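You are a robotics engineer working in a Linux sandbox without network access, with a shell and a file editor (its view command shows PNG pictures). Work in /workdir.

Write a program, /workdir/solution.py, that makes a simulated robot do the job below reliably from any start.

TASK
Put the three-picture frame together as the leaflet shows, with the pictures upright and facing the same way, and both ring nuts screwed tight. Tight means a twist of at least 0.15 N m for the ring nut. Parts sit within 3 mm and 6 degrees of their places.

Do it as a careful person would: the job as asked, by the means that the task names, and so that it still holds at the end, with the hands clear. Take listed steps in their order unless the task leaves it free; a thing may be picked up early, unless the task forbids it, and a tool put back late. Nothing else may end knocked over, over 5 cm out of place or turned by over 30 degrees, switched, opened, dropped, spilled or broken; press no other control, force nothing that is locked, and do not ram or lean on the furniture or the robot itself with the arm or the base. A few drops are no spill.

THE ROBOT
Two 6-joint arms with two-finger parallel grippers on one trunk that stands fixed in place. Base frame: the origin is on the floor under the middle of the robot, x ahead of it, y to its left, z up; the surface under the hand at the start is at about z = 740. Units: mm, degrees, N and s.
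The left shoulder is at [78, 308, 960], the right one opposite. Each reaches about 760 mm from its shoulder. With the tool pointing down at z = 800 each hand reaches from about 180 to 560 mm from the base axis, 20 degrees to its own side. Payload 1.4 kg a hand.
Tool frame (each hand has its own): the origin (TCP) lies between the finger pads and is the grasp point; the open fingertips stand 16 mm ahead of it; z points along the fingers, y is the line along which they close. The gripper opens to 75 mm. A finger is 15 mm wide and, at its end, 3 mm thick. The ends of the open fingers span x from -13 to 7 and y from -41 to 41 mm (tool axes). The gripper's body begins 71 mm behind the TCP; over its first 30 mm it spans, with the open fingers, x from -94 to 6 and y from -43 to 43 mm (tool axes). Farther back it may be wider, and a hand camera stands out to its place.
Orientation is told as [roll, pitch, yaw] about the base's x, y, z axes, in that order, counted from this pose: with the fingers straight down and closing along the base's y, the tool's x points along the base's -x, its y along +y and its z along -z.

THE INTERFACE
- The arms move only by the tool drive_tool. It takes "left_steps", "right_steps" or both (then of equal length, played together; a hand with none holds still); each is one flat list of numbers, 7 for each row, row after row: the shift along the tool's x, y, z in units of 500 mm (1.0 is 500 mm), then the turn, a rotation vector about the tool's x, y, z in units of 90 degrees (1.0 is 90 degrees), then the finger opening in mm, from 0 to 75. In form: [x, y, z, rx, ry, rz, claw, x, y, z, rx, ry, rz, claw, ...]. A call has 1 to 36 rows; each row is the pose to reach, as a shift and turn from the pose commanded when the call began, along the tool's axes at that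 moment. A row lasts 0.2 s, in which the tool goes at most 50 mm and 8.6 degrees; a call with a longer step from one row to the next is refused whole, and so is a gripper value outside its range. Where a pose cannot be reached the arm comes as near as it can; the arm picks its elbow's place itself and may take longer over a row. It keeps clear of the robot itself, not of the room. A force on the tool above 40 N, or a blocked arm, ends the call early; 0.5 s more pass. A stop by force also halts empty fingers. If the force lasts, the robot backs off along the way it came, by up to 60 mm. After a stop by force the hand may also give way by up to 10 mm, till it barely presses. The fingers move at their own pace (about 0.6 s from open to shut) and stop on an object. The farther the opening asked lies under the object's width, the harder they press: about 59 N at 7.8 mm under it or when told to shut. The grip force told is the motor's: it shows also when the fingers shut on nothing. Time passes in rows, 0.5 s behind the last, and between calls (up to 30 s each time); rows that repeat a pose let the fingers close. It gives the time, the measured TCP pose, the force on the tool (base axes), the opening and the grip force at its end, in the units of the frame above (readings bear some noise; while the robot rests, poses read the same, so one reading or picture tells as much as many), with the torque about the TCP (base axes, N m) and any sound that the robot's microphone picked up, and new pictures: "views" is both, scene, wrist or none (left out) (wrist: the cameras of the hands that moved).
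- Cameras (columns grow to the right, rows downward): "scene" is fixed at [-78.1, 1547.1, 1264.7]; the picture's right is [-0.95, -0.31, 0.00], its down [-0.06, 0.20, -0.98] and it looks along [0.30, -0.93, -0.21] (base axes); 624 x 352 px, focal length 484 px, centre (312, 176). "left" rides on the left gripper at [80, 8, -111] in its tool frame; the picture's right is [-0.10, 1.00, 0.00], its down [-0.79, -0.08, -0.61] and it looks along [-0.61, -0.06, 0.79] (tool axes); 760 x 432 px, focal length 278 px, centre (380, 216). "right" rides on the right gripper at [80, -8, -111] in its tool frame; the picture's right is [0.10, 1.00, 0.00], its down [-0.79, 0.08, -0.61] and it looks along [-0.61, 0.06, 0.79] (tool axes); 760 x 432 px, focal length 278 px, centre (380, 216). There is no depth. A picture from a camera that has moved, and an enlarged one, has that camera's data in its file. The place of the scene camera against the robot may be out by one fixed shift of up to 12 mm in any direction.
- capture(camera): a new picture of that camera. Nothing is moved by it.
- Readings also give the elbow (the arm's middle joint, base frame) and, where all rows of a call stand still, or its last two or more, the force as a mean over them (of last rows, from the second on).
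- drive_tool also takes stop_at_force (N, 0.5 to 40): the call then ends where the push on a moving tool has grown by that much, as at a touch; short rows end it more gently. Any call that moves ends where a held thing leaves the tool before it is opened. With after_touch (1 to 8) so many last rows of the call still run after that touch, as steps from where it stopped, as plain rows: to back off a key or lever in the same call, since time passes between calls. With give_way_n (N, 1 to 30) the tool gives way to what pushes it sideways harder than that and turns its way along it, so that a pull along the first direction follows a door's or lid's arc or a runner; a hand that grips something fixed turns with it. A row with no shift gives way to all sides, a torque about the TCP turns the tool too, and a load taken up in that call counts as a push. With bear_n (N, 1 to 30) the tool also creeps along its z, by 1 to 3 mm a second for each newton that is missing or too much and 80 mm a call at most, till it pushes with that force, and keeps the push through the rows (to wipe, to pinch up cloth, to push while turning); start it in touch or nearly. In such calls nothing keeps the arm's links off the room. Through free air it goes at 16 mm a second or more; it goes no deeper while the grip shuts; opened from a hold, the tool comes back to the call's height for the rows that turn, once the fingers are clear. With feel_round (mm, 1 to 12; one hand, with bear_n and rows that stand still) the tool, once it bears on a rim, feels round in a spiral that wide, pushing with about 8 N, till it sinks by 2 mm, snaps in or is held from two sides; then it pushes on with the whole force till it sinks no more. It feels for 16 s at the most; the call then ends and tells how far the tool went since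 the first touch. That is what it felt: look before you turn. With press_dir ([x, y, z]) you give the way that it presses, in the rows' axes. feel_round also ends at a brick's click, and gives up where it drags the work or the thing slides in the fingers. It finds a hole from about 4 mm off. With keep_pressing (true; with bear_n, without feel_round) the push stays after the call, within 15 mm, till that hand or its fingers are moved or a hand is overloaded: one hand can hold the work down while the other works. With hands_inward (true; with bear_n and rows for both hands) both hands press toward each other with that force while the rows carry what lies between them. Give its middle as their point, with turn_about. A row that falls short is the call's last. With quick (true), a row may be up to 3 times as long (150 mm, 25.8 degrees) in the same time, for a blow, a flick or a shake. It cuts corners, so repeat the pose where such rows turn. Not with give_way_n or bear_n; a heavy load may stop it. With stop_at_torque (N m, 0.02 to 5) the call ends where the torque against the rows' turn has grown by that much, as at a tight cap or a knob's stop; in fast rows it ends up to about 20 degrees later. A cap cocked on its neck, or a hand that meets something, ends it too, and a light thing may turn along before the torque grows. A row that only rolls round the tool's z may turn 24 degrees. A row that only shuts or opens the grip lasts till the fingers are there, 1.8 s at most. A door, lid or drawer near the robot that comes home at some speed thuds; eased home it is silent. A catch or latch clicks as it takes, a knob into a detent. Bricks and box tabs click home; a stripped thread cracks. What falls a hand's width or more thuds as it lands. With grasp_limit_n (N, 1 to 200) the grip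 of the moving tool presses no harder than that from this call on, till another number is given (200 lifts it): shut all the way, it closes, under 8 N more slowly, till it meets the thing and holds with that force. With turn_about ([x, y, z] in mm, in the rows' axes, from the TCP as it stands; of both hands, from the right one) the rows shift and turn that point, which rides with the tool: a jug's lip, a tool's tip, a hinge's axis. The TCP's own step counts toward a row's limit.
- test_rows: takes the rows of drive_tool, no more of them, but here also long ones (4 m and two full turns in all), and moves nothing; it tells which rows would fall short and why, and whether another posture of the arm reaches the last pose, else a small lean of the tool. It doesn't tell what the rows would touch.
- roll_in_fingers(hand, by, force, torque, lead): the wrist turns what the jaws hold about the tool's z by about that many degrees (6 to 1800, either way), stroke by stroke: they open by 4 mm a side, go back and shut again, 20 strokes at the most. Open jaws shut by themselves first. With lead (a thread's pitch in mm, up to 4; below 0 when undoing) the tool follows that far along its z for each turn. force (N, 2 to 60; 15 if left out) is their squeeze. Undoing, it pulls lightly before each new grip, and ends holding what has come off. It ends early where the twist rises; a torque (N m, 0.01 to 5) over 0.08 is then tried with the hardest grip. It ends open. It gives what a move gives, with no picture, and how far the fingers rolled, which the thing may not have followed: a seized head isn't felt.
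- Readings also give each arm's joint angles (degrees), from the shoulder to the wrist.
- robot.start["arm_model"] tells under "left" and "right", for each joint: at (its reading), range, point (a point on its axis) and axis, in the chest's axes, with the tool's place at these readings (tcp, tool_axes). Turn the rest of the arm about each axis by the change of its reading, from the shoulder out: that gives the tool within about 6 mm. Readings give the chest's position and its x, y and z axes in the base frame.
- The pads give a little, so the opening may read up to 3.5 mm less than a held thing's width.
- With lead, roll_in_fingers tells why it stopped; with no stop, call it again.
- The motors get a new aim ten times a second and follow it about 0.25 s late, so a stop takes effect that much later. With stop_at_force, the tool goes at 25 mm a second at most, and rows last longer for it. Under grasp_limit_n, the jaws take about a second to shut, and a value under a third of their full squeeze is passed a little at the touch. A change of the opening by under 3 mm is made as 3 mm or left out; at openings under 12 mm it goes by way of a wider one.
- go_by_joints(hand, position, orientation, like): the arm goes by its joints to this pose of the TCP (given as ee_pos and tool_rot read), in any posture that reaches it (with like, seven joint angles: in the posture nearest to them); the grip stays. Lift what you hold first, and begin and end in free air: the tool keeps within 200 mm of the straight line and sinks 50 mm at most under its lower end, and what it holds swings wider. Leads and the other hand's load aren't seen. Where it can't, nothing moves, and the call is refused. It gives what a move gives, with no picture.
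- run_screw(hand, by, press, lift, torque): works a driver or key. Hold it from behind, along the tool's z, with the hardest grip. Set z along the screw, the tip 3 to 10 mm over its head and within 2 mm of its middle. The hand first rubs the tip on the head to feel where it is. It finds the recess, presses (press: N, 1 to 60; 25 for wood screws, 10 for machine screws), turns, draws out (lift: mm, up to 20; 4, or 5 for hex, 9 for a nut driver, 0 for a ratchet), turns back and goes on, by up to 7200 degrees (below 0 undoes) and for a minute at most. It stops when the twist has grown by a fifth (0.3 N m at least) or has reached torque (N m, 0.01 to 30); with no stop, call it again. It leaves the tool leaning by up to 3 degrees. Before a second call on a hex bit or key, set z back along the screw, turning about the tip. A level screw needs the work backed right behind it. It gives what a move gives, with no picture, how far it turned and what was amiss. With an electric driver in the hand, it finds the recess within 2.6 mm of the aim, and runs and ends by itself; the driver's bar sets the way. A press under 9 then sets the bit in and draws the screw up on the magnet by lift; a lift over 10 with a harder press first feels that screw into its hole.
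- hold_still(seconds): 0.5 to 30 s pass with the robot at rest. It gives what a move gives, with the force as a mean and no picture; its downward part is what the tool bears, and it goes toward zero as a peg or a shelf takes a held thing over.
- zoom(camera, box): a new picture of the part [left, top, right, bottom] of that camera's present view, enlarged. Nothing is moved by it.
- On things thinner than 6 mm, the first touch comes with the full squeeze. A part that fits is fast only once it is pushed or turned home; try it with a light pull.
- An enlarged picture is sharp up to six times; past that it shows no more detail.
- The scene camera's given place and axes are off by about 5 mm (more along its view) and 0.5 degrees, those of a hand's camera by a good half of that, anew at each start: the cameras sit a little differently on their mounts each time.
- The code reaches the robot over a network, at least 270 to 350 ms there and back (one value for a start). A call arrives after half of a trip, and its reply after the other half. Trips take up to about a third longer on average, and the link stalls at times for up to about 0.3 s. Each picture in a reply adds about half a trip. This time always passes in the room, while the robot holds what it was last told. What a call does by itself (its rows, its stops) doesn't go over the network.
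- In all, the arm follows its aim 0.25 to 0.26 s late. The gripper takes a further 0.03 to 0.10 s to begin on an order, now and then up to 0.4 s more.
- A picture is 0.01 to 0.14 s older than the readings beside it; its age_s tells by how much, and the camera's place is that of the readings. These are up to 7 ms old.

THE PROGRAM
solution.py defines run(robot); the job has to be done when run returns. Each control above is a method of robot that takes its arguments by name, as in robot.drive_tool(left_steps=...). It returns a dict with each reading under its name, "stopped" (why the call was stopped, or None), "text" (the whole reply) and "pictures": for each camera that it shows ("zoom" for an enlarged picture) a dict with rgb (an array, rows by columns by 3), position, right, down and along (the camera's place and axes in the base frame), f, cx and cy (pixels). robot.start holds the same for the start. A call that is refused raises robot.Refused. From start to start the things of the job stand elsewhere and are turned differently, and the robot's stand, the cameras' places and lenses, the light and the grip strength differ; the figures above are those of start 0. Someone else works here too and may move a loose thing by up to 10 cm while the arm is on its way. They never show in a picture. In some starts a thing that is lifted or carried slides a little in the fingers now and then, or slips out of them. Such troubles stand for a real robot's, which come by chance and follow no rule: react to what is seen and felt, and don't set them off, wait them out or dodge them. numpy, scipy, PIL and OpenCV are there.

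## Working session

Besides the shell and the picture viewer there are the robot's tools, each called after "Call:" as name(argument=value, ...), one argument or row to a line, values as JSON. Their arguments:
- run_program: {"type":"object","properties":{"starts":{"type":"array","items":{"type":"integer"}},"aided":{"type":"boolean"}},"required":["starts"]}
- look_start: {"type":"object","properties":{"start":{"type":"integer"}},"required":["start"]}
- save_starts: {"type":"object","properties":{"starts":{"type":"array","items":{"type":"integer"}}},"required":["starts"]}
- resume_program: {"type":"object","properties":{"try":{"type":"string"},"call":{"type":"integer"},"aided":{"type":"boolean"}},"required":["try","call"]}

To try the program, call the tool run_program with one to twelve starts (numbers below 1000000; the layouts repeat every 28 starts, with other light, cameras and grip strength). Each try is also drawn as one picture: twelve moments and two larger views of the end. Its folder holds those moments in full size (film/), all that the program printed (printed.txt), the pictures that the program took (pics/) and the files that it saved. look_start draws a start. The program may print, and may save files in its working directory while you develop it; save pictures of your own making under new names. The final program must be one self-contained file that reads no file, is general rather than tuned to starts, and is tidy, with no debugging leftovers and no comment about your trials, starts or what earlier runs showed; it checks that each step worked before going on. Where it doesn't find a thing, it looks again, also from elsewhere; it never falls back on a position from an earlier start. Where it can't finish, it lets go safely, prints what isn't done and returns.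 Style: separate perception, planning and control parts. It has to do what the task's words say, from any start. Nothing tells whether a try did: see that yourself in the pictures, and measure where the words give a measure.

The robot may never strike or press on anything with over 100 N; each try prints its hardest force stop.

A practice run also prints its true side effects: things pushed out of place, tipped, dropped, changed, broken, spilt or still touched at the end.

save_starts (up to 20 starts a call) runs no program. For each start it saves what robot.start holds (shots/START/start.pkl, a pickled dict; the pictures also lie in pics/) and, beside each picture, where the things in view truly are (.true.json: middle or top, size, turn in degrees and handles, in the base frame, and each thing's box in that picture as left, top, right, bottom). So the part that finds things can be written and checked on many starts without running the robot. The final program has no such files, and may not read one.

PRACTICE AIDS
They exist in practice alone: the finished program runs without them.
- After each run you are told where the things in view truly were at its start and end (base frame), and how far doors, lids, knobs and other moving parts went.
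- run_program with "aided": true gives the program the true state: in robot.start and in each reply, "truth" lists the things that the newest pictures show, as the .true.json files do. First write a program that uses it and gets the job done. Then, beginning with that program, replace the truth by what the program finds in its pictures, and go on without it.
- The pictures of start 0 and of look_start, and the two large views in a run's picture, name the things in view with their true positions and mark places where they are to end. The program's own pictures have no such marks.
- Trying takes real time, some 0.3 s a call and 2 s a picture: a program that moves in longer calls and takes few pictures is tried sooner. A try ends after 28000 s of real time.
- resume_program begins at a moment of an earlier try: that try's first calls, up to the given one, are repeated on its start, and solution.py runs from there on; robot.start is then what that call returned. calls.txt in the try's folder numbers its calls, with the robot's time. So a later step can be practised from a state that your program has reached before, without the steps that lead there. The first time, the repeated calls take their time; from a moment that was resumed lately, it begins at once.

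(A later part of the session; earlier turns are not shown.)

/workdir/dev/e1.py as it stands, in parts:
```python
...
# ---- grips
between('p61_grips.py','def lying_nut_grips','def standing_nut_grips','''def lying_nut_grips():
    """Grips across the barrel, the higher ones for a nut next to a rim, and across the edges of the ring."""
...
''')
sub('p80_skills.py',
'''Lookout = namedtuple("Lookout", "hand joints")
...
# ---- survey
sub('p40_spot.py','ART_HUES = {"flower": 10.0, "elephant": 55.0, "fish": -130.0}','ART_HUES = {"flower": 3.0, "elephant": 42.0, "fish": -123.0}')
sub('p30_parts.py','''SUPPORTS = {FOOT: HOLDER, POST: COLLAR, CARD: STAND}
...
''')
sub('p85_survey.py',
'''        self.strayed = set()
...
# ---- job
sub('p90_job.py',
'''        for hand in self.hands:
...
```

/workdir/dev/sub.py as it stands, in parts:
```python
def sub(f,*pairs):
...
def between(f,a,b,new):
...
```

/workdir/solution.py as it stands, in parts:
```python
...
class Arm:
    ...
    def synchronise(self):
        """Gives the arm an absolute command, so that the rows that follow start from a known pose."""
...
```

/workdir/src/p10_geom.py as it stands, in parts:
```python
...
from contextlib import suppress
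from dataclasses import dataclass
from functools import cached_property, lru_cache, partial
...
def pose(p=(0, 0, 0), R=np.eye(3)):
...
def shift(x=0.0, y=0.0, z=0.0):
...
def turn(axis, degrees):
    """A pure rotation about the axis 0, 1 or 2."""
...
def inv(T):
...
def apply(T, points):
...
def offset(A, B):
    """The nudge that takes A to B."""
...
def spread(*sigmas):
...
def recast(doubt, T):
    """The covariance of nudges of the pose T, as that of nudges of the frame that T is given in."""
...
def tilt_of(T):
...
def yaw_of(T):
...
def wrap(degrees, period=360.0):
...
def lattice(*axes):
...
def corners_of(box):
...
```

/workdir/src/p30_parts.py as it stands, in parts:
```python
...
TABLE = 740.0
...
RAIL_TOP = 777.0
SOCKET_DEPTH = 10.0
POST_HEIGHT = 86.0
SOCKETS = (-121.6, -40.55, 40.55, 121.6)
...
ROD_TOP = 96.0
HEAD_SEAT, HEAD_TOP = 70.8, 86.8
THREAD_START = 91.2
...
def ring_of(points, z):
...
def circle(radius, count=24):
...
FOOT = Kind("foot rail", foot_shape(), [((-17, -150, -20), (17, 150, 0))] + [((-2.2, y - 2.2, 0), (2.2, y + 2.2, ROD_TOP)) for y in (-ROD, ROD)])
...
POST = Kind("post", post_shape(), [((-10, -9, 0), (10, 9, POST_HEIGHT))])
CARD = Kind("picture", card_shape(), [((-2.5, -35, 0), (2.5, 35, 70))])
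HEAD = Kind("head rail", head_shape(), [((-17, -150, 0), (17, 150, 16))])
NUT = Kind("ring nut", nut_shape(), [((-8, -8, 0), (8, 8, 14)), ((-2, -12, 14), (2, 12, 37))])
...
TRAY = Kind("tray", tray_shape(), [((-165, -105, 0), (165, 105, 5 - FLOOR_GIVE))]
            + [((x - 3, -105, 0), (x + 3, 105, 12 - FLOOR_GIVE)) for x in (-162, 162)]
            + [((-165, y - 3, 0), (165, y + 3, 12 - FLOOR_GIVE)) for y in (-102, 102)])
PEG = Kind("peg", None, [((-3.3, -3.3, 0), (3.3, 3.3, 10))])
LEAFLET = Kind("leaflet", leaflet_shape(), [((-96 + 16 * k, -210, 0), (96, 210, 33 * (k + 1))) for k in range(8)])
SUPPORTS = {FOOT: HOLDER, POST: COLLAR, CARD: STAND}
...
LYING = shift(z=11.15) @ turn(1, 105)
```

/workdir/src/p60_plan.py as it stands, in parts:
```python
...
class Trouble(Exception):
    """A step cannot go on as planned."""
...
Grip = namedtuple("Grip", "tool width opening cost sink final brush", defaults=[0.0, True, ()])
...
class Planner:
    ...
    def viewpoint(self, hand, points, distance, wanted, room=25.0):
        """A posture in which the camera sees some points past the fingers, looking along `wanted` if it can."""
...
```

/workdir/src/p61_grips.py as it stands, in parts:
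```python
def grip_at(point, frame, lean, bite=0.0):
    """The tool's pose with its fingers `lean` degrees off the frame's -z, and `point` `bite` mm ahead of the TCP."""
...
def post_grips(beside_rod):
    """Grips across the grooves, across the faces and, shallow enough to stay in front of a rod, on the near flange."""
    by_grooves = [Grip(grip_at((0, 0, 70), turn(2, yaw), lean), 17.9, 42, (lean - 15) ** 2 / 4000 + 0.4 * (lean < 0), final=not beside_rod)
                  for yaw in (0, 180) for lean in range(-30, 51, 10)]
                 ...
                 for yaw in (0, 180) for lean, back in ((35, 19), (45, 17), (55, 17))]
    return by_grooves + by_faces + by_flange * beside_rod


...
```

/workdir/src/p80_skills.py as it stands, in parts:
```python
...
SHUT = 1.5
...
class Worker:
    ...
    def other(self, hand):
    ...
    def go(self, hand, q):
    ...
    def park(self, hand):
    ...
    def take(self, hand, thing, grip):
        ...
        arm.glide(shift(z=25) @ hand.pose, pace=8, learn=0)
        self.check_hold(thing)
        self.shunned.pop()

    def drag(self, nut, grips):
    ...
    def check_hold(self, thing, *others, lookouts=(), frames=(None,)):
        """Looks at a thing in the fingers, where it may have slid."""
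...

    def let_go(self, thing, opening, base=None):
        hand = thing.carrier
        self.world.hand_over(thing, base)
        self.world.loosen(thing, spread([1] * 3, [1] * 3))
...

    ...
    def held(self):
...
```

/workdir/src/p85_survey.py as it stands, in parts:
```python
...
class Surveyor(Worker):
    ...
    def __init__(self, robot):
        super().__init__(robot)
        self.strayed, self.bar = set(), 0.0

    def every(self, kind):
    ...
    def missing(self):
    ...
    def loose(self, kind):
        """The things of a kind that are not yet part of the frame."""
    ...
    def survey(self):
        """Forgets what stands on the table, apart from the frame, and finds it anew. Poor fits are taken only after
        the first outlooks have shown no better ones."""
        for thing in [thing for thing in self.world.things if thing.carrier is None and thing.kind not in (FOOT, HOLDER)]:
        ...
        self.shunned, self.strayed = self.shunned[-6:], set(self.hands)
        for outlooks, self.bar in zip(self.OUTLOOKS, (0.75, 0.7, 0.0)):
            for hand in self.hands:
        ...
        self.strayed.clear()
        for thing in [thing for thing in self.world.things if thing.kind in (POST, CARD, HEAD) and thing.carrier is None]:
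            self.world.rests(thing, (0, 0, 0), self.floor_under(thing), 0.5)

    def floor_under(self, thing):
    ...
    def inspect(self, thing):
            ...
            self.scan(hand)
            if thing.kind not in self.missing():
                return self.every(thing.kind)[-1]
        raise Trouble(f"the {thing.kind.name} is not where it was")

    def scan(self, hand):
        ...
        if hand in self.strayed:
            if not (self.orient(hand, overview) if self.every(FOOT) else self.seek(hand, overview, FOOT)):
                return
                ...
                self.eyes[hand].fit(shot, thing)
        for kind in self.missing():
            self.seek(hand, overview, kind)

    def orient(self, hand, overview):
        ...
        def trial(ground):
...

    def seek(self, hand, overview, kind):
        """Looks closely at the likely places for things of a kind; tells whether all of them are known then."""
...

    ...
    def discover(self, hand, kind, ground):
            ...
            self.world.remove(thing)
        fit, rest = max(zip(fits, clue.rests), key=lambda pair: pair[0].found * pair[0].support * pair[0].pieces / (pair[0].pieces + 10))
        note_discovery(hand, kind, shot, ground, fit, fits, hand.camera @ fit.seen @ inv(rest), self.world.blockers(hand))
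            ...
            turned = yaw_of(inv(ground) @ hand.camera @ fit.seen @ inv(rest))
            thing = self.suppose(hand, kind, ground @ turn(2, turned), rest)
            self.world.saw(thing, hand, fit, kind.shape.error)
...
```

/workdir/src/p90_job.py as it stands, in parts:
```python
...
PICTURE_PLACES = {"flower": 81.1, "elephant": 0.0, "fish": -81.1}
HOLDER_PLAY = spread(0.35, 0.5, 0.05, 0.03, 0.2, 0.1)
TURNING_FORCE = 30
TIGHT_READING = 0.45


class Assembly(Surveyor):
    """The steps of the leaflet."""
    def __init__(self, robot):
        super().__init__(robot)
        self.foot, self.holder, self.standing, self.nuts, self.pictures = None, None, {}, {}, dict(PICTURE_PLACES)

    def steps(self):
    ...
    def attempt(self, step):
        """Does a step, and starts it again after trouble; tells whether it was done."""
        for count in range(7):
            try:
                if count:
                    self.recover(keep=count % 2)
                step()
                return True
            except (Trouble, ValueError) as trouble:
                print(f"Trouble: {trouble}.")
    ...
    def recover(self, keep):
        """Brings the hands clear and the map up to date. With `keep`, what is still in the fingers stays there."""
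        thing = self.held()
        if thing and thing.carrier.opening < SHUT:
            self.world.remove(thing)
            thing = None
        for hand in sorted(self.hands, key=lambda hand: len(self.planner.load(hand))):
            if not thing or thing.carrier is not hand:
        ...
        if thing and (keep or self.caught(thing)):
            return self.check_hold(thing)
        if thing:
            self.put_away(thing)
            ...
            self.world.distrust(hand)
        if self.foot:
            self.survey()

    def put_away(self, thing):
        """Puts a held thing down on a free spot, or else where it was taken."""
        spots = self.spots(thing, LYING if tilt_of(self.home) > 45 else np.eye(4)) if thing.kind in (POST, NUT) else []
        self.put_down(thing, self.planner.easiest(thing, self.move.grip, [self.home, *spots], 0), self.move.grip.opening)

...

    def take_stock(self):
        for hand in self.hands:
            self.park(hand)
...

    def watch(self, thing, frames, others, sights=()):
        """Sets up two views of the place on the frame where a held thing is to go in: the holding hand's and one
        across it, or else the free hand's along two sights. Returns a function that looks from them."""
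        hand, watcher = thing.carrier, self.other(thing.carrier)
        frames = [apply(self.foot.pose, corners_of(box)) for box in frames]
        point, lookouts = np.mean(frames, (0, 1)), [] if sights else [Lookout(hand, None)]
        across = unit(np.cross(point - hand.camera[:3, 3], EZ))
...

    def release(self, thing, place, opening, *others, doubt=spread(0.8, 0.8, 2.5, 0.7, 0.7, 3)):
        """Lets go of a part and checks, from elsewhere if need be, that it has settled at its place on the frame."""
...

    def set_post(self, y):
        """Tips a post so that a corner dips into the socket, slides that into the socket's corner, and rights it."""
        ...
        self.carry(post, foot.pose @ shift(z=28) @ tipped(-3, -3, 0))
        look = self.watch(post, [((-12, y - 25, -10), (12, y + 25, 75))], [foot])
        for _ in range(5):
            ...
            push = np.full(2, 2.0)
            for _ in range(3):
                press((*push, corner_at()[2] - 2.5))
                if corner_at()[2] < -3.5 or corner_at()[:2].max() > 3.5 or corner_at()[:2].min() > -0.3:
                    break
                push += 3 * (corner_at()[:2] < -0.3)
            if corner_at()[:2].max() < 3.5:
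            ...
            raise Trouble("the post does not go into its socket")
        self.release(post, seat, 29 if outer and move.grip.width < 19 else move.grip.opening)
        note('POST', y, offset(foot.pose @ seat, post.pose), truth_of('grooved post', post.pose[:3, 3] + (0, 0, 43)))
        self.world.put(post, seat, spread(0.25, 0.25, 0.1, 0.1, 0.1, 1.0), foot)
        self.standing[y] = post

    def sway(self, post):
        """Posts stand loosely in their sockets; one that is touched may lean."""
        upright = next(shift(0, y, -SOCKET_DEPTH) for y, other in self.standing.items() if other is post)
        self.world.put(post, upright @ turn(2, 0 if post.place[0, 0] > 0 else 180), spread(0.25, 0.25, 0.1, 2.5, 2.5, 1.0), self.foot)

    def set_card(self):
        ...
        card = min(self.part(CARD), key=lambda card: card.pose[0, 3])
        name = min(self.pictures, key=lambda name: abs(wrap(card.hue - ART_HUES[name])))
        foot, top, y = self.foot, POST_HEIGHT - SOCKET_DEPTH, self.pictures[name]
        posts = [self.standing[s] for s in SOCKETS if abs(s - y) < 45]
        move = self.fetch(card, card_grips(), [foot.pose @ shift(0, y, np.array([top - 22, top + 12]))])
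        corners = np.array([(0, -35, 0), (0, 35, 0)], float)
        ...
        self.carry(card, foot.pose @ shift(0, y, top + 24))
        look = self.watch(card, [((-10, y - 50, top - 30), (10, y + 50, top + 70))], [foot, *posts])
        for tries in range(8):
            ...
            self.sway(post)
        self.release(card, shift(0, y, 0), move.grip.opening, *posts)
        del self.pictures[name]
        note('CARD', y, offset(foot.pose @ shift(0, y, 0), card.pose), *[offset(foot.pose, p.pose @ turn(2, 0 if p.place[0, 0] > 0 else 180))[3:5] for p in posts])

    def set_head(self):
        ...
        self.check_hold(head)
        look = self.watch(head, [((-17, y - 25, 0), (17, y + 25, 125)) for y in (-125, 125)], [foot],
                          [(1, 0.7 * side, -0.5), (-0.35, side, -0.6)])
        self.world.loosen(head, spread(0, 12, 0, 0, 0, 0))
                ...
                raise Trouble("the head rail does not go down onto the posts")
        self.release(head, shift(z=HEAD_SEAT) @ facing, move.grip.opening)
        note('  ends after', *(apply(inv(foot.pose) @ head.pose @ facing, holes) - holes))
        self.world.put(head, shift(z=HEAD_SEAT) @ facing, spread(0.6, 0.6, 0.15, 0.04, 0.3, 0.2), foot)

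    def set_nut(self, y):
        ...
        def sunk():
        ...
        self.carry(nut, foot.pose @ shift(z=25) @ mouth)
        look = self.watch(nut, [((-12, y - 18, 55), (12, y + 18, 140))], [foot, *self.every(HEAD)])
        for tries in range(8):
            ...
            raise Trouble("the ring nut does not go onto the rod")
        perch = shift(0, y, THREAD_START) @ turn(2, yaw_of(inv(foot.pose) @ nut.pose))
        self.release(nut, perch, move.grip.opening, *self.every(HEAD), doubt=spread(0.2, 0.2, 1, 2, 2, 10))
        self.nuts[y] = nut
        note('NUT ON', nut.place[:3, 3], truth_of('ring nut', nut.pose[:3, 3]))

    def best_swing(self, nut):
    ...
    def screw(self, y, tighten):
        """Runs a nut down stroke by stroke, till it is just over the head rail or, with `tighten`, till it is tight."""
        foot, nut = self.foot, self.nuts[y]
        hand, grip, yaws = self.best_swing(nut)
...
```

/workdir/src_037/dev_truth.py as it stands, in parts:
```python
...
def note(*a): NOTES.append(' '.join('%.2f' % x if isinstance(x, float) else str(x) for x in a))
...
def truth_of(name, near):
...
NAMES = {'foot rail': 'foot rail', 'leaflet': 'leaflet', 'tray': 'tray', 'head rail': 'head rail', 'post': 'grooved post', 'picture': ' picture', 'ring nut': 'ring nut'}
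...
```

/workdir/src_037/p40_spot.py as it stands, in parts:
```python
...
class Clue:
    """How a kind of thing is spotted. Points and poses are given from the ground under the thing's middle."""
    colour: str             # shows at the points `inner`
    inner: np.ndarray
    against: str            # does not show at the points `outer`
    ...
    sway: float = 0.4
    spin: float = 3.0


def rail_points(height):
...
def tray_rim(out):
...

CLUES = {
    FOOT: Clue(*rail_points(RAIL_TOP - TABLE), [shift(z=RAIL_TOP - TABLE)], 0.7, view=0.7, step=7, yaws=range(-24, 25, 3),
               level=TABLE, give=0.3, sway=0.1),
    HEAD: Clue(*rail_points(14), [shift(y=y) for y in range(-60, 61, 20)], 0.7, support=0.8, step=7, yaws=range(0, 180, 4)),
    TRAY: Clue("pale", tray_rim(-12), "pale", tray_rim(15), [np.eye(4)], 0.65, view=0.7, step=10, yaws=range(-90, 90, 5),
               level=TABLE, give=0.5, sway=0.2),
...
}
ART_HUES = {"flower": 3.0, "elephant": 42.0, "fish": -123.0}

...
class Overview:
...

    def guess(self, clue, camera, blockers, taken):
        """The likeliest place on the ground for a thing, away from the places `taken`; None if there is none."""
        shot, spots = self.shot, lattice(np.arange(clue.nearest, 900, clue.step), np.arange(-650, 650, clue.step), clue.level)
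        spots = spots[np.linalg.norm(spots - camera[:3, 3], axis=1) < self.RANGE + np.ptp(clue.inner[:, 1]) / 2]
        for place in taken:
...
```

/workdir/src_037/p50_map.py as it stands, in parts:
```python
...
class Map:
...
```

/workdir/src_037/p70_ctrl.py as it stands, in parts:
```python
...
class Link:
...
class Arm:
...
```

```bash
cd /workdir && cat src/p50_map.py; cat src/dev_full.py src/dev_resume.py dev/sub.py blob.sh
```

```text
# ======================================================================================================================
# Perception: one Kalman filter over the errors of both arms and the poses of all things
# ======================================================================================================================

class Hand:
    """Where a tool truly is: its arm's readings, put right by what has been learned of that arm.

    The errors are a nudge of each joint's seat, the joints' sag under the arm's weight, their backlash, a nudge of
    the tool that holds only near the present posture, and a nudge of the camera on its mount.
    """
    SEATS, SAG, BACKLASH, DRIFT, MOUNT = slice(0, 36), slice(36, 42), slice(42, 48), slice(48, 54), slice(54, 60)
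    USUAL_TORQUES = np.array([0, 9, 5.5, 0.4, 0, 0])
    DRIFT_DOUBT = spread([0.8] * 3, [0.2] * 3)
    DOUBT = block_diag(spread(9, 3, 4, 0.6, 0.6, 0.8), spread(0.5, 0.4, 0.5, 0.3, 1.0, 0.2), spread(0.5, 0.4, 1.0, 0.2, 0.8, 0.25),
                       spread(0.5, 0.4, 2.4, 0.1, 2.0, 0.1), spread(1.3, 0.4, 0.5, 1.4, 0.25, 0.1), spread(1.3, 1.8, 4.0, 0.25, 0.1, 1.7),
                       spread(0.01, 0.04, 0.4, 0.4, 0.5, 0.01), spread(0.04, 0.03, 0.03, 0.02, 0.04, 0.03),
                       DRIFT_DOUBT, spread([2.6] * 3, [0.25] * 3))

    def __init__(self, side):
        self.side, self.block = side, None
        self.errors = np.zeros(len(self.DOUBT))
        self.errors[self.BACKLASH] = 0.13, 0.03, 0.0, 0.0, 0.06, 0.03
        self.reading, self.play, self.opening = None, np.zeros(6), WIDEST

    @property
    def joints(self):
        return self.reading + self.errors[self.BACKLASH] * self.play

    def links(self, q):
        sag = self.errors[self.SAG] * (weight_torques(self.side, q) - self.USUAL_TORQUES)
        return links(self.side, q + sag, pose(JOINT_PLACES) @ nudge(self.errors[self.SEATS].reshape(6, 6)))

    def tool_at(self, q):
        return self.links(q)[..., 6, :, :] @ nudge(self.errors[self.DRIFT])

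    def joints_for(self, T, loosely=False):
        """The joint angles that truly put the tool at T; NaN where it cannot be reached, unless `loosely`."""
        q = joints_for(self.side, T, loosely=True)
        for last in (False, False, True):
            q = joints_for(self.side, tool_at(self.side, q) @ inv(self.tool_at(q)) @ T, loosely or not last)
        return q

    @property
    def pose(self):
        return self.tool_at(self.joints)

    @property
    def mount(self):
        return camera_mount(self.side) @ nudge(self.errors[self.MOUNT])

    @property
    def camera(self):
        return self.pose @ self.mount

    def jacobian(self, size):
        poses, J = self.links(self.joints), joint_jacobian(self.side, self.joints)
        seats = [adjoint(inv(poses[6]) @ joint @ inv(rotation)) for joint, rotation in zip(poses, joint_turns(self.side, self.joints))]
        load = weight_torques(self.side, self.joints) - self.USUAL_TORQUES
        H = np.zeros((6, size))
        H[:, self.block] = np.hstack(seats + [J * load, J * self.play, np.eye(6), np.zeros((6, 6))])
        return H

    def camera_jacobian(self, size):
        H = adjoint(inv(self.mount)) @ self.jacobian(size)
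        H[:, self.block][:, self.MOUNT] = np.eye(6)
        return H

    def correct(self, step):
        self.errors += step


class Thing:
    """A thing of some kind, at a place on its carrier: a hand, another thing, or None for the table."""

    def __init__(self, kind, place, carrier=None):
        self.kind, self.place, self.carrier, self.block = kind, place, carrier, None

    @property
    def pose(self):
        return self.place if self.carrier is None else self.carrier.pose @ self.place

    def jacobian(self, size):
        H = np.zeros((6, size)) if self.carrier is None else adjoint(inv(self.place)) @ self.carrier.jacobian(size)
        H[:, self.block] = np.eye(6)
        return H

    def correct(self, step):
        self.place = self.place @ nudge(step)


class Map:
    """The two hands, the things, and the joint covariance of all that is unknown about them."""

    def __init__(self):
        self.P, self.things = np.zeros((0, 0)), []
        self.hands = {side: Hand(side) for side in SENSE}
        for hand in self.hands.values():
            self._enter(hand, Hand.DOUBT)

    def _enter(self, body, doubt):
        body.block = slice(len(self.P), len(self.P) + len(doubt))
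        self.P = block_diag(self.P, doubt)

    def add(self, kind, place, doubt, carrier=None):
        thing = Thing(kind, place, carrier)
        self._enter(thing, doubt)
        self.things.append(thing)
        return thing

    def remove(self, thing):
        """Takes a thing off the map, with all that rides on it."""
        for rider in [rider for rider in self.things if rider.carrier is thing]:
            self.remove(rider)
        self.things.remove(thing)
        self.P = np.delete(np.delete(self.P, thing.block, 0), thing.block, 1)
        for other in self.things:
            if other.block.start > thing.block.start:
                other.block = slice(other.block.start - 6, other.block.stop - 6)

    def put(self, thing, place, doubt, carrier=None):
        """Forgets what was known of a thing's place and starts from this one."""
        thing.place, thing.carrier = place, carrier
        self.P[thing.block], self.P[:, thing.block] = 0, 0
        self.P[thing.block, thing.block] = doubt

    def hand_over(self, thing, carrier):
        """Lets a thing ride on another carrier from now on, where it is."""
        place, H = (thing.pose, thing.jacobian(len(self.P))) if carrier is None else self.relative(thing, carrier)[:2]
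        self.P[thing.block] = H @ self.P
        self.P[:, thing.block] = self.P @ H.T
        thing.place, thing.carrier = place, carrier

    def loosen(self, thing, doubt):
        self.P[thing.block, thing.block] += doubt

    def moved(self, hand, degrees):
        """The error that was local to a hand's posture fades as the arm leaves that posture."""
        keep = np.exp(-degrees / 30)
        drift = slice(hand.block.start + Hand.DRIFT.start, hand.block.start + Hand.DRIFT.stop)
        hand.errors[Hand.DRIFT] *= keep
        self.P[drift] *= keep
        self.P[:, drift] *= keep
        self.P[drift, drift] += (1 - keep ** 2) * Hand.DRIFT_DOUBT

    def jolted(self, hand):
        """A hand that bears on something lies a little elsewhere than its joints tell."""
        self.P[hand.block, hand.block][Hand.DRIFT, Hand.DRIFT] += Hand.DRIFT_DOUBT

    def distrust(self, hand):
        """Leaves room to unlearn what false fits may have taught about an arm."""
        self.P[hand.block, hand.block][Hand.SEATS, Hand.SEATS] += 0.03 * Hand.DOUBT[Hand.SEATS, Hand.SEATS]

    def _correct(self, step):
        for body in [*self.hands.values(), *self.things]:
            body.correct(step[body.block])

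    def _update(self, H, gain, pull):
        """A Kalman step in information form: `pull` is the measurement times its information `gain`.
        Returns the matrix that turned the pull into the correction."""
        lever = self.P @ H.T @ np.linalg.inv(np.eye(len(H)) + gain @ H @ self.P @ H.T)
        self.P = self.P - lever @ gain @ H @ self.P
        self.P = (self.P + self.P.T) / 2
        self._correct(lever @ pull)
        return lever

    def relative(self, body, base):
        """A body's pose on another body, the rows that tie its nudge to the state, and its covariance."""
        place = inv(base.pose) @ body.pose
        H = body.jacobian(len(self.P)) - adjoint(inv(place)) @ base.jacobian(len(self.P))
        return place, H, H @ self.P @ H.T

    def expect(self, body, hand):
        """The same for a body's pose in a hand's camera."""
        seen = inv(hand.camera) @ body.pose
        H = body.jacobian(len(self.P)) - adjoint(inv(seen)) @ hand.camera_jacobian(len(self.P))
        return seen, H, H @ self.P @ H.T + 1e-6 * np.eye(6)

    def saw(self, body, hand, fit, error):
        """Takes in a fit that was made with the present expectation as its prior, and whose shape has this error.

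        From afar the size of a thing tells little of its distance. Like pictures err alike, so a fit counts for
        little where the map knows better already. A second step makes up for the curvature of a large correction.
        """
        seen, H, doubt = self.expect(body, hand)
        ray = inv(seen)[:3, 3]
        if np.linalg.norm(ray) > 280:
            error = error + np.pad(np.outer(unit(ray), unit(ray)), (0, 3)) * (2.5 * (np.linalg.norm(ray) - 280) / body.kind.size) ** 2
        temper = np.linalg.inv(10 * np.eye(6) + fit.information @ error)
        news = np.linalg.matrix_power(temper @ fit.information @ doubt, 2)
        temper = (np.eye(6) - np.linalg.inv(np.eye(6) + news)) @ temper
        gain, pull = temper @ fit.information, temper @ (fit.information + np.linalg.inv(doubt)) @ offset(seen, fit.seen)
        lever = self._update(H, gain, pull)
        self._correct(lever @ gain @ offset(inv(hand.camera) @ body.pose, seen @ nudge(H @ lever @ pull)))

    def glimpsed(self, thing, hand, place, mm, degrees):
        """Takes in that a thing shows in the direction, and with the yaw, that it would have at this place."""
        seen, H, _ = self.expect(thing, hand)
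        ray, up = unit(inv(seen)[:3, 3]), thing.pose[2, :3]
        gain = block_diag((np.eye(3) - np.outer(ray, ray)) / mm ** 2, np.outer(up, up) / degrees ** 2)
        self._update(H, gain, gain @ offset(thing.pose, place))

    def memory(self):
        return self.P.copy(), [hand.errors.copy() for hand in self.hands.values()], [thing.place for thing in self.things]

    def recall(self, memory):
        """Takes back all that was learned since the memory was made."""
        self.P = memory[0].copy()
        for hand, errors in zip(self.hands.values(), memory[1]):
            hand.errors = errors.copy()
        for thing, place in zip(self.things, memory[2]):
            thing.place = place

    def rests(self, thing, point, height, sigma, base=None):
        """Takes in that a point of a thing is at this height, over the floor or over another thing's origin."""
        place, H = (thing.pose, thing.jacobian(len(self.P))) if base is None else self.relative(thing, base)[:2]
        row = np.r_[place[2, :3], np.radians(np.cross(point, place[2, :3]))][None] @ H
        self._update(row, np.eye(1) / sigma ** 2, np.array([height - apply(place, point)[2]]) / sigma ** 2)

    def blockers(self, hand, but=None):
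        """What may hide something from a hand's camera."""
        back = inv(hand.camera)
        found = [(back @ other.pose, gripper_boxes(other.opening), 0.7 if other is hand else 4.0)
                 for other in self.hands.values() if other is not but]
        return found + [(back @ thing.pose, thing.kind.screen, 0.5) for thing in self.things if thing is not but]



_run = run
def step_done(job, name):
    note('DONE c%d' % CALLS[0], 't%d' % LOG[-1]['t'], name); checkpoint(job, 'c%d' % CALLS[0]); NOTES.pop(); dump_notes()
def on_trouble(job): pass
def dump_notes(): open('notes.txt', 'w').write('\n'.join(NOTES) + '\n')
def run(robot):
    try: _run(robot)
    except Exception: traceback.print_exc(); note('CRASH', traceback.format_exc()[-300:])
    finally: dump()
def step_done(job, name):
    note('DONE c%d' % CALLS[0], 't%d' % LOG[-1]['t'], name); checkpoint(job, 'c%d' % CALLS[0]); NOTES.pop(); dump()
def run(robot):
    try:
        job = restore(robot, BLOB); job.link.read(robot.start)
        for name, step in job.steps()[FIRST:LAST]:
            if not job.attempt(step): print('not done', name); break
            step_done(job, name)
        job.leave()
    except Exception: traceback.print_exc(); note('CRASH', traceback.format_exc()[-300:])
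    finally: dump()
def sub(f,*pairs):
    f='/workdir/src/'+f; s=open(f).read()
    for a,b in zip(pairs[::2],pairs[1::2]):
        assert s.count(a)==1,(f,a,s.count(a)); s=s.replace(a,b)
    open(f,'w').write(s)
def between(f,a,b,new):
    f='/workdir/src/'+f; s=open(f).read(); i=s.index(a); j=s.index(b,i+1) if b else len(s)
    open(f,'w').write(s[:i]+new+s[j:])
#!/bin/bash
python3 -c "
import base64,zlib,sys
print('BLOB = %r' % base64.b64encode(zlib.compress(open('$1','rb').read(),9)).decode())" > src/dev_blob.py
```

```bash
cd /workdir && cp -r src src_039 && head -30 src/p10_geom.py && python3 - <<'P'
import sys; sys.path.insert(0,'dev')
from sub import *
# ---- clues
sub('p40_spot.py',
'''    colour: str             # shows at the points `inner`
''','''    kind: Kind
    colour: str             # shows at the points `inner`
''',
'''    spin: float = 3.0
''','''    spin: float = 3.0
    base: Kind = None       # the rail that the thing lies on, if it is not on the table
''')
between('p40_spot.py','CLUES = {','ART_HUES =','''CLUES = {clue.kind: clue for clue in (
    Clue(FOOT, *rail_points(RAIL_TOP - TABLE), [shift(z=RAIL_TOP - TABLE)], 0.7, view=0.7, step=7, yaws=range(-24, 25, 3),
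         level=TABLE, give=0.3, sway=0.1),
    Clue(LEAFLET, "pale", np.r_[lattice(-90, np.linspace(-195, 195, 9), 10), lattice(-71, np.linspace(-195, 195, 9), 50)],
         "pale", np.r_[lattice(-110, np.linspace(-195, 195, 9), 0), lattice(-90, (-250, -230, 230, 250), (10, 30))],
         [np.eye(4)], 0.6, pieces=13, view=0.6, step=10, yaws=range(-24, 25, 4), nearest=600, level=TABLE, give=1.0, sway=1.0),
    Clue(HEAD, *rail_points(14), [shift(y=y) for y in range(-60, 61, 20)], 0.7, support=0.8, step=7, yaws=range(0, 180, 4)),
    Clue(POST, "teal", lattice((-5, 5), (-5, 5), np.linspace(20, 82, 5)), "teal", lattice(0, 0, (-12, -6, 108, 116)),
         [turn(2, yaw) for yaw in range(0, 180, 45)], 0.75, spin=15),
    Clue(CARD, "art", lattice(0, np.linspace(-16, 16, 5), np.linspace(26, 46, 4)),
         "tinged", np.r_[lattice(0, (-32, 32), (22, 50, 66)), lattice(0, (-15, 0, 15), 66)],
         [turn(2, yaw) for yaw in (-25, 0, 25)], 0.2, view=0.99, spin=10),
    Clue(TRAY, "pale", tray_rim(-12), "pale", tray_rim(15), [np.eye(4)], 0.65, view=0.7, step=10, yaws=range(-90, 90, 5),
         level=TABLE, give=0.5, sway=0.2),
    Clue(NUT, "brass", lattice((-8, -3, 3, 8), (-8, -3, 3, 8), 9), "brass", ring_of(circle(30, 10), 9),
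         [turn(2, yaw) @ shift(x=-14) @ LYING for yaw in range(0, 360, 40)] + [turn(2, yaw) for yaw in range(0, 180, 45)],
         0.25, pieces=32, view=0.75, sway=7, spin=15))}
# For parts that have fallen: a post on its side with its top toward the robot, and a nut on the head rail.
FALLEN = [Clue(POST, "teal", lattice(np.linspace(-36, 36, 7), (-4, 4), 12),
               "teal", np.r_[lattice((-30, 0, 30), (-26, 26), 9), lattice((-60, 60), (-5, 5), 9)],
               [shift(43, 0, 9.5) @ turn(1, -90) @ turn(2, yaw) for yaw in (0, 90)], 0.7, yaws=range(-90, 90, 10), sway=3, spin=8),
          replace(CLUES[NUT], base=HEAD)]
''')
sub('p40_spot.py',
'''    def guess(self, clue, camera, blockers, taken):
        """The likeliest place on the ground for a thing, away from the places `taken`; None if there is none."""
        shot, spots = self.shot, lattice(np.arange(clue.nearest, 900, clue.step), np.arange(-650, 650, clue.step), clue.level)
''','''    def guess(self, clue, camera, blockers, taken, base=None):
        """The likeliest place for a thing, on the table or on a rail, away from the places `taken`; None if there is none."""
        shot, spots = self.shot, lattice(np.arange(clue.nearest, 900, clue.step), np.arange(-650, 650, clue.step), clue.level)
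        if base:
            spots = apply(base.pose, lattice(range(-15, 16, 3), range(-150, 151, 3), base.kind.bounds[0, 1, 2]))
''')
sub('p10_geom.py','import dataclass','import dataclass, replace')
# ---- survey
sub('p85_survey.py',
'''        self.strayed, self.bar = set(), 0.0
''','''        self.strayed, self.bar, self.fallen = set(), 0.0, []
''',
'''Poor fits are taken only after
        the first outlooks have shown no better ones."""''','''Poor fits and fallen parts are
        taken only after the first outlooks have shown nothing better."""''',
'for outlooks, self.bar in zip(self.OUTLOOKS, (0.75, 0.7, 0.0)):','for outlooks, self.bar, self.fallen in zip(self.OUTLOOKS, (0.75, 0.7, 0.0), ([], FALLEN, FALLEN)):',
'''        for thing in [thing for thing in self.world.things if thing.kind in (POST, CARD, HEAD) and thing.carrier is None]:
            self.world.rests(thing, (0, 0, 0), self.floor_under(thing), 0.5)
''','''        for thing in self.loose(POST) + self.loose(CARD) + self.loose(HEAD):
            if tilt_of(thing.pose) < 45:
                self.world.rests(thing, (0, 0, 0), self.floor_under(thing), 0.5)
''',
'''        self.world.remove(thing)
        for wanted in ((0.5''','''        self.world.remove(thing)
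        known = self.every(thing.kind)
        for wanted in ((0.5''',
'''            if thing.kind not in self.missing():
                return self.every(thing.kind)[-1]
''','''            if self.every(thing.kind) != known:
                return self.every(thing.kind)[-1]
''',
'self.seek(hand, overview, FOOT))','self.seek(hand, overview, CLUES[FOOT]))',
'''        for kind in self.missing():
            self.seek(hand, overview, kind)
''','''        for clue in [*CLUES.values(), *self.fallen]:
            self.seek(hand, overview, clue)
''')
between('p85_survey.py','    def seek(self','        fit, rest = max(zip','''    def seek(self, hand, overview, clue):
        """Looks closely at the likely places for things of a kind; tells whether all of them are known then."""
        tried = []
        while clue.kind in self.missing() and len(tried) < 8:
            ground = self.guess(hand, overview, clue, tried)
            if ground is None:
                break
            tried.append(ground)
            self.discover(hand, clue, ground)
        return clue.kind not in self.missing()

    def guess(self, hand, overview, clue, tried):
        """The likeliest place for a thing that is neither tried nor taken by a known thing."""
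        back, base = inv(hand.camera), next(iter(self.every(clue.base)), None)
        if base:
            known = self.every(clue.kind)
        else:
            known = [thing for thing in self.world.things
                     if thing.kind not in (TRAY, PEG) and (clue.kind is NUT or thing.carrier not in self.every(TRAY))]
        blockers = self.world.blockers(hand)[:2] + [(back @ thing.pose, thing.kind.bounds, 3.0) for thing in known]
        taken = tried + [thing.pose for thing in self.every(TRAY) if clue.kind is TRAY]
        return overview.guess(clue, hand.camera, blockers, taken, base)

    def suppose(self, hand, clue, ground, rest):
        """Puts a thing on the map as it was glimpsed, with the holder, collar or stand that it comes in."""
        doubt = spread(1000, 1000, clue.give, clue.sway, clue.sway, 300)
        thing = self.world.add(clue.kind, ground @ rest, recast(doubt, inv(rest)))
        self.world.glimpsed(thing, hand, thing.pose, 1.3 * clue.step, clue.spin)
        if clue.kind in SUPPORTS and tilt_of(rest) < 45:
            self.world.add(SUPPORTS[clue.kind], np.eye(4), 1e-4 * np.eye(6), thing)
        return thing

    def discover(self, hand, clue, ground):
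        """Looks closely at a place where a thing may be, and keeps the thing on the map if its outline is there."""
        eye, kind, fits = self.eyes[hand], clue.kind, []
        shot = eye.shoot(np.concatenate([apply(ground @ rest, corners_of(box)) for rest in clue.rests for box in kind.bounds]))
        for rest in clue.rests:
            thing = self.suppose(hand, clue, ground, rest)
            fits.append(eye.trial(shot, thing))
            self.world.remove(thing)
''')
sub('p85_survey.py','thing = self.suppose(hand, kind, ground @ turn(2, turned), rest)','thing = self.suppose(hand, clue, ground @ turn(2, turned), rest)')
sub('p61_grips.py',
'''    """Grips across the grooves, across the faces and, shallow enough to stay in front of a rod, on the near flange."""
''','''    """Grips across the grooves, across the faces, by the fingertips for a post that lies and, shallow enough to stay
    in front of a rod, on the near flange."""
''',
'''    return by_grooves + by_faces + by_flange * beside_rod''','''    by_tips = [Grip(grip_at((0, 0, 66), turn(2, yaw), lean, 11), 20.0 if yaw % 180 else 17.9, 36, 1.0, 1.0, False)
               for yaw in range(0, 360, 90) for lean in (50, 65, 80)]
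    return by_grooves + by_faces + by_tips + by_flange * beside_rod''')
# ---- job
sub('p90_job.py',
'''TURNING_FORCE = 30
''','''SEATED = {POST: spread(0.25, 0.25, 0.1, 0.1, 0.1, 1.0), HEAD: spread(0.6, 0.6, 0.15, 0.04, 0.3, 0.2)}
TURNING_FORCE = 30
''',
'''TIGHT_READING = 0.45
''','''TIGHT_READING = 0.45
# The hand that puts a part in, the part's kind, its place on the foot rail, and the things that are seen with it.
Goal = namedtuple("Goal", "hand kind place others")
''',
'''        self.foot, self.holder, self.standing, self.nuts, self.pictures = None, None, {}, {}, dict(PICTURE_PLACES)
''','''        self.foot, self.holder, self.goal = None, None, None
''',
'''        for count in range(7):
            try:
                if count:
                    self.recover(keep=count % 2)
                step()
                return True
''','''        self.goal = None
        for count in range(7):
            try:
                if not (count and self.recover(keep=count % 2)):
                    step()
                return True
''',
'''With `keep`, what is still in the fingers stays there."""
        thing = self.held()
        if thing and thing.carrier.opening < SHUT:
''','''With `keep`, what is still in the fingers stays there.
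        Tells whether the part has turned out to be in its place."""
        thing = self.held()
        if thing and (thing.carrier.opening < SHUT or self.goal and self.off_goal(thing)[0] < 4):
''',
'''            return self.check_hold(thing)
''','''            self.check_hold(thing)
            return False
''',
'''        if self.foot:
            self.survey()
''','''        if self.goal and self.goal.kind in self.missing() and self.settled(None):
            return True
        if self.foot:
            self.survey()
        return False
''',
'''        spots = self.spots(thing, LYING if tilt_of(self.home) > 45 else np.eye(4)) if thing.kind in (POST, NUT) else []
''','''        rest = LYING if thing.kind is NUT and tilt_of(self.home) > 45 else np.eye(4)
        spots = self.spots(thing, rest) if thing.kind in (POST, NUT) else []
''',
'''    def take_stock(self):
''','''    def at(self, kind, y):
        """The part of a kind that sits in the frame at this y; None if there is none."""
        return next((thing for thing in self.every(kind) if thing.carrier is self.foot and abs(thing.place[1, 3] - y) < 15), None)

    def take_stock(self):
''',
'''    def watch(self, thing, frames, others, sights=()):
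''','''    def watch(self, thing, place, frames, others, sights=()):
''',
'''        frames = [apply(self.foot.pose, corners_of(box)) for box in frames]
''','''        self.goal = Goal(hand, thing.kind, place, others)
        frames = [apply(self.foot.pose, corners_of(box)) for box in frames]
''')
between('p90_job.py','    def release(self','    def set_post(','''    def off_goal(self, thing):
        """How many mm and degrees a part is from the place that it is being put in."""
        miss = offset(self.foot.pose @ self.goal.place, thing.pose)
        return np.linalg.norm(miss[:3]), np.abs(miss[3:]).max()

    def settled(self, *sights):
        """Looks for the part at the place that it was to go in, from one side after another; it is left on the map if
        it is there. A sight of None is the view from where the hand is."""
        hand, kind, place, others = self.goal
        doubt = spread(0.2, 0.2, 1, 2, 2, 10) if kind is NUT else spread(0.8, 0.8, 2.5, 0.7, 0.7, 3)
        thing, found = self.world.add(kind, place, doubt, self.foot), False
        try:
            for wanted in (*sights, (1, 0.5, -0.7), (1, -0.5, -0.7), (1, 0, -0.3)):
                if wanted:
                    self.park(self.other(hand))
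                    self.go(hand, self.planner.viewpoint(hand, apply(self.foot.pose @ place, kind.middle), 240, wanted, 35))
                    self.eyes[hand].fit(self.eyes[hand].shoot(), self.foot)
                self.world.put(thing, place, doubt, self.foot)
                found = self.look(hand, thing, *others) and all(np.less(self.off_goal(thing), (3, 90 if kind is NUT else 4)))
                note('SETTLED', kind.name, found, offset(place, thing.place), truth_of(NAMES[kind.name], apply(thing.pose, kind.middle)))
                if found:
                    break
        finally:
            if not found:
                self.world.remove(thing)
            elif kind in SEATED:
                self.world.put(thing, place, SEATED[kind], self.foot)
        return found

    def release(self, thing, opening):
        """Lets go of a part, and checks that it has settled in its place."""
        self.let_go(thing, opening)
        self.world.remove(thing)
        if not self.settled(None):
            raise Trouble(f"the {thing.kind.name} has not settled in its place")

''')
sub('p90_job.py',
'self.goal.kind in self.missing() and self.settled(None):','self.goal.kind in self.missing() and self.settled():',
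'look = self.watch(post, [((-12','look = self.watch(post, seat, [((-12',
'''        self.release(post, seat, 29 if outer and move.grip.width < 19 else move.grip.opening)
        note('POST', y, offset(foot.pose @ seat, post.pose), truth_of('grooved post', post.pose[:3, 3] + (0, 0, 43)))
        self.world.put(post, seat, spread(0.25, 0.25, 0.1, 0.1, 0.1, 1.0), foot)
        self.standing[y] = post
''','''        self.release(post, 29 if outer and move.grip.width < 19 else move.grip.opening)
''',
'''        upright = next(shift(0, y, -SOCKET_DEPTH) for y, other in self.standing.items() if other is post)
''','''        upright = next(shift(0, y, -SOCKET_DEPTH) for y in SOCKETS if self.at(POST, y) is post)
''',
'''        name = min(self.pictures, key=lambda name: abs(wrap(card.hue - ART_HUES[name])))
        foot, top, y = self.foot, POST_HEIGHT - SOCKET_DEPTH, self.pictures[name]
        posts = [self.standing[s] for s in SOCKETS if abs(s - y) < 45]
''','''        wanting = [name for name, y in PICTURE_PLACES.items() if not self.at(CARD, y)]
        y = PICTURE_PLACES[min(wanting, key=lambda name: abs(wrap(card.hue - ART_HUES[name])))]
        foot, top, posts = self.foot, POST_HEIGHT - SOCKET_DEPTH, [self.at(POST, s) for s in SOCKETS if abs(s - y) < 45]
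''',
'look = self.watch(card, [((-10','look = self.watch(card, shift(y=y), [((-10',
'''        self.release(card, shift(0, y, 0), move.grip.opening, *posts)
        del self.pictures[name]
        note('CARD', y, offset(foot.pose @ shift(0, y, 0), card.pose), *[offset(foot.pose, p.pose @ turn(2, 0 if p.place[0, 0] > 0 else 180))[3:5] for p in posts])
''','''        self.release(card, move.grip.opening)
''',
'''look = self.watch(head, [((-17, y - 25, 0), (17, y + 25, 125)) for y in (-125, 125)], [foot],
                          [(1''','''look = self.watch(head, shift(z=HEAD_SEAT) @ facing, [((-17, y - 25, 0), (17, y + 25, 125)) for y in (-125, 125)],
                          [foot], [(1''',
'''        self.release(head, shift(z=HEAD_SEAT) @ facing, move.grip.opening)
        note('  ends after', *(apply(inv(foot.pose) @ head.pose @ facing, holes) - holes))
        self.world.put(head, shift(z=HEAD_SEAT) @ facing, spread(0.6, 0.6, 0.15, 0.04, 0.3, 0.2), foot)
''','''        self.release(head, move.grip.opening)
''',
'look = self.watch(nut, [((-12, y - 18, 55), (12, y + 18, 140))], [foot, *self.every(HEAD)])',
'''perch = shift(z=THREAD_START - ROD_TOP) @ mouth
        look = self.watch(nut, perch, [((-12, y - 18, 55), (12, y + 18, 140))], [foot, *self.every(HEAD)])''',
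'''            for _ in range(3):
                if depth < 3.8 and aside < 1 + 0.6 * depth:
                    self.arms[hand].dip(3.5 * rate)
                    aside, depth = sunk()
''','''            for push in (3.5, 6, 9, -6, 12):    # the short lift tells whether the thread holds, before a long one
                if depth < (3.8 if 0 < push < 10 else 3.0) and aside < 1 + 0.6 * depth and (depth > 0.8 or push < 4):
                    self.arms[hand].dip(push * rate)
                    aside, depth = sunk()
''',
'''        perch = shift(0, y, THREAD_START) @ turn(2, yaw_of(inv(foot.pose) @ nut.pose))
        self.release(nut, perch, move.grip.opening, *self.every(HEAD), doubt=spread(0.2, 0.2, 1, 2, 2, 10))
        self.nuts[y] = nut
        note('NUT ON', nut.place[:3, 3], truth_of('ring nut', nut.pose[:3, 3]))
''','''        self.release(nut, move.grip.opening)
''',
'foot, nut = self.foot, self.nuts[y]','foot, nut = self.foot, self.at(NUT, y)')
sub('p80_skills.py','''    def let_go(self, thing, opening, base=None):
        hand = thing.carrier
        self.world.hand_over(thing, base)''','''    def let_go(self, thing, opening):
        hand = thing.carrier
        self.world.hand_over(thing, None)''')
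P
grep -n "CLUES\|def tilt_of" -A0 src/*.py dev/*.py | head -20; ./mk.sh src/dev_truth.py src/dev_full.py
```

```text
"""Assembles the three-picture frame with two soft arms, guided by the hand cameras.

Units are mm and degrees. A pose is a 4 x 4 matrix, in the base frame unless its name says otherwise; most of the
geometry also takes stacks of poses. A nudge is a six-vector: a shift and a rotation vector along a pose's own axes.
"""
import itertools
from collections import namedtuple
from contextlib import suppress
from dataclasses import dataclass
from functools import cached_property, lru_cache, partial

import cv2
import numpy as np
from scipy.linalg import block_diag
from scipy.spatial.transform import Rotation

# ======================================================================================================================
# Geometry
# ======================================================================================================================

EX, EY, EZ = np.eye(3)


def pose(p=(0, 0, 0), R=np.eye(3)):
    p, R = np.asarray(p, float), np.asarray(R, float)
    T = np.zeros(np.broadcast_shapes(p.shape[:-1], R.shape[:-2]) + (4, 4))
    T[..., :3, :3], T[..., :3, 3], T[..., 3, 3] = R, p, 1
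    return T


src/dev_truth.py:59:    VIEWS.append(dict(jpg=shot.jpg, f=shot.f, cx=shot.centre[0] + .5, cy=shot.centre[1] + .5, name=kind.name, side=hand.side, expected=inv(hand.camera) @ ground @ CLUES[kind].rests[0], doubt=np.eye(6), blockers=blockers,
--
src/p10_geom.py:84:def tilt_of(T):
--
src/p40_spot.py:38:CLUES = {clue.kind: clue for clue in (
--
src/p40_spot.py:59:          replace(CLUES[NUT], base=HEAD)]
--
src/p85_survey.py:69:            if not (self.orient(hand, overview) if self.every(FOOT) else self.seek(hand, overview, CLUES[FOOT])):
--
src/p85_survey.py:75:        for clue in [*CLUES.values(), *self.fallen]:
--
src/p85_survey.py:80:        foot, clue, memory = self.every(FOOT)[0], CLUES[FOOT], self.world.memory()
--
dev/clue.py:5:SCORE=[0]; CLUES[HEAD].least=0.3
--
dev/clue.py:12:        g=ov.guess(CLUES[HEAD],cam,bl,[pose((450,y,0)) for y in (-40,100,250)])
--
dev/cue1.py:8:        for kind,clue in CLUES.items():
--
```

```bash
cd /workdir && python3 - <<'P'
import sys; sys.path.insert(0,'dev')
from sub import *
sub('p90_job.py','''            for push in (3.5, 6, 9, -6, 12):    # the short lift tells whether the thread holds, before a long one
                if depth < (3.8 if 0 < push < 10 else 3.0) and aside < 1 + 0.6 * depth and (depth > 0.8 or push < 4):
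''','''            # If the thread has caught the nut after all, a short lift shows it; a long one would take the frame along.
            for push, enough in ((3.5, 3.8), (6, 3.8), (9, 3.0), (-6, 3.0), (12, 3.0)):
                if 0.4 < depth < enough and aside < 1 + 0.6 * depth:
''')
sub('dev_resume.py','job.link.read(robot.start)\n',"job.link.read(robot.start); job.__dict__.setdefault('fallen', FALLEN)\n")
P
./blob.sh runs/039_start33/c374.pkl; echo 'FIRST, LAST = 9, 11' >> src/dev_blob.py; ./mk.sh src/dev_truth.py src/dev_blob.py src/dev_resume.py
```

```text
(no output)
```

Call:
resume_program(
  try="039_start33",
  call=374,
  aided=true,
)

```text
start 33: the program ran to its end; ended at 1155 s after 220 calls; force stops 0; side effects: none; picture: runs/040_start33/film.png
truly, at the start (base frame, mm): grooved post middle [345.0, 340.0, 788.0], turned -96.0 degrees; grooved post middle [336.0, 250.0, 788.0], turned -96.0 degrees; grooved post middle [415.0, 332.0, 788.0], turned -96.0 degrees; grooved post middle [405.0, 243.0, 788.0], turned -96.0 degrees; small flower picture middle [447.0, -385.0, 780.0], turned -92.0 degrees; small elephant picture middle [347.0, -382.0, 780.0], turned -92.0 degrees; small fish picture middle [547.0, -388.0, 780.0], turned -92.0 degrees; head rail middle [450.0, -287.0, 753.0], turned -2.0 degrees; ring nut middle [539.0, 260.0, 751.0], turned -100.0 degrees; ring nut middle [590.0, 293.0, 754.0], turned 64.0 degrees; foot rail middle [465.0, -30.0, 815.0], turned -90.0 degrees; frame holder middle [465.0, -30.0, 753.0], turned -90.0 degrees; small picture tray middle [448.0, -349.0, 749.0], turned -92.0 degrees; frame post tray middle [439.0, 279.0, 748.0], turned -96.0 degrees
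truly, at the end (base frame, mm): grooved post middle [465.0, 91.0, 810.0], turned 90.0 degrees; grooved post middle [465.0, -71.0, 810.0], turned 90.0 degrees; grooved post middle [465.0, 10.0, 810.0], turned -90.0 degrees; grooved post middle [465.0, -152.0, 810.0], turned 89.0 degrees; small flower picture middle [465.0, 51.0, 812.0], turned -90.0 degrees; small elephant picture middle [465.0, -30.0, 812.0], turned -91.0 degrees; small fish picture middle [465.0, -112.0, 812.0], turned -90.0 degrees; head rail middle [465.0, -30.0, 856.0], turned 90.0 degrees; ring nut middle [465.0, -171.0, 883.0], turned -30.0 degrees; ring nut middle [590.0, 293.0, 754.0], turned 64.0 degrees; small picture tray middle [448.0, -349.0, 749.0], turned -92.0 degrees; frame post tray middle [439.0, 279.0, 748.0], turned -96.0 degrees
Trouble: the left arm was stopped: stopped in row 23 (left hand): the held thing left the tool; the commanded pose is now the measured one.
```

```bash
cd /workdir && W=170 ./nt 040_start33 | grep -v 'aim\|twist\|nut z' | head -70
```

```text
== 040_start33
D v4 l ring nut score 0.69  sup [0.88 0.88 0.88] 51 at 550,253 tilt 1 dz 1 true 13
move ring nut 0.97 left lean 90 16.00 [361.96 36.39 751.24] False
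  near [-0.53 0.90 -0.82 -0.44 -0.63 0.12]
take ring nut left miss [-0.97 0.95 -0.08 -0.39 -0.25 0.21] width 15.40
put down 5 [-1.64 1.03 -0.24]
move ring nut 0.30 left lean 73 24.00 [465.71 -175.34 868.10] True
  near [0.86 0.72 -1.17 -0.14 0.40 -0.01]
take ring nut left miss [-0.96 -0.67 -0.07 0.04 0.21 0.08] width 23.00
STOP 404 stopped in row 23 (left hand): the held thing left the tool; the commanded pose is now the measured one
TROUBLE c405 the left arm was stopped: stopped in row 23 (left hand): the held thing left the tool; the commanded pose is now the measured one
ORIENT left False 0.99/57 0.84/36 0.00/0 0.65/5 0.95/6 0.98/8
ORIENT left False 0.99/57 0.84/36 0.00/0 0.65/5 0.95/6 0.98/8
D v27 l leaflet score 0.75  sup [1.00] 16 at 790,-30 tilt 2 dz 2 
D v28 l tray score 0.84  sup [0.97] 31 at 440,-360 tilt 2 dz 0 true 14
D v29 l ring nut score 0.82  sup [0.89 0.89 0.89] 46 at 583,292 tilt 16 dz 2 true 7
D v30 l ring nut score 0.41 LOST sup [0.33 0.27 0.27] 30 at 427,322 tilt 3 dz -0 true 166
D v31 l ring nut score 0.35 LOST sup [0.34 0.31 0.26] 47 at 412,232 tilt 11 dz 0 true 188
D v34 l tray score 0.96  sup [0.96] 40 at 440,280 tilt 0 dz 0 true 1
D v35 l ring nut score 0.80  sup [0.73 0.73 0.72] 44 at 286,-41 tilt 10 dz -4 true 9
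D v36 l ring nut score 0.34  sup [0.59 0.47 0.27] 11 at 610,169 tilt 16 dz 0 true 126
ORIENT right False 0.98/55 0.85/36 0.98/5 0.99/4 0.96/5 0.96/6
ORIENT right False 0.98/55 0.85/36 0.98/5 0.99/4 0.96/5 0.96/6
D v59 r ring nut score 0.92  sup [0.85 0.84 0.84] 44 at 286,-50 tilt 11 dz -6 true 12
D v67 r ring nut score 0.76  sup [0.91 0.91 0.83] 50 at 286,-44 tilt 4 dz -4 true 9
move ring nut 0.96 left lean 105 16.00 [463.58 278.22 756.17] False
  near [-0.98 0.48 -0.78 0.78 -0.17 0.40]
take ring nut left miss [0.50 -0.35 -0.61 0.44 0.27 0.44] width 15.70
put down 5 [-0.49 0.22 0.23]
move ring nut 0.95 left lean 105 16.00 [362.49 36.18 751.39] False
  near [-0.06 0.83 0.73 -0.21 0.59 0.18]
take ring nut left miss [-0.40 -1.08 -1.01 0.41 0.48 0.18] width 15.40
put down 5 [-1.49 -1.12 -0.15]
move ring nut 0.29 left lean 73 24.00 [466.10 -175.67 868.06] True
  near [-0.62 -0.84 -0.73 -0.06 -0.07 -0.25]
take ring nut left miss [-0.62 0.23 0.07 0.14 -0.40 -0.25] width 23.00
  view [0.91 -0.41 -0.03] [106.35 244.51 -108.72] q [57.88 41.92 88.41 -17.97 126.90 14.21]
  level [-0.02 -0.13 0.38] [-0.03 0.03 -0.14 -0.03 0.03 -0.14]
  PECK c493 [0.49 0.13 -2.67]
  nut at [0.36 0.01 -2.78 0.87 -1.17 0.07]
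  nut at [0.40 0.02 -3.05 0.88 -1.78 0.08]
  nut at [0.26 0.29 -4.75 0.55 -2.19 0.21]
SETTLED ring nut True [0.01 0.00 0.16 -0.25 -0.53 1.03] ([466.0, -171.0, 887.0], 70.0, 0)
DONE c504 t875 putting on the right ring nut
swing right 110.00 -70.00 10.00
DONE c593 t1150 running down the right ring nut
```

```bash
cd /workdir && cat > src/dev_lost.py <<'P'
_restore = restore
def restore(robot, blob):
    job = _restore(robot, blob); job.link.read(robot.start); job.goal = None
    for hand in job.hands:
        job.arms[hand].jaws = max(hand.opening, 40); job.arms[hand].synchronise()
    job.recover(False)
    return job
P
./mk.sh src/dev_truth.py src/dev_blob.py src/dev_lost.py src/dev_resume.py; sed -i 's/FIRST, LAST = 9, 11/FIRST, LAST = 9, 10/' solution.py; sed -n 466,472p runs/039_start33/calls.txt
```

```text
466 803.9 s zoom
467 808.7 s drive_tool
468 809.1 s capture
469 812.8 s drive_tool
470 813.1 s capture
471 815.2 s drive_tool
472 816.7 s drive_tool
```

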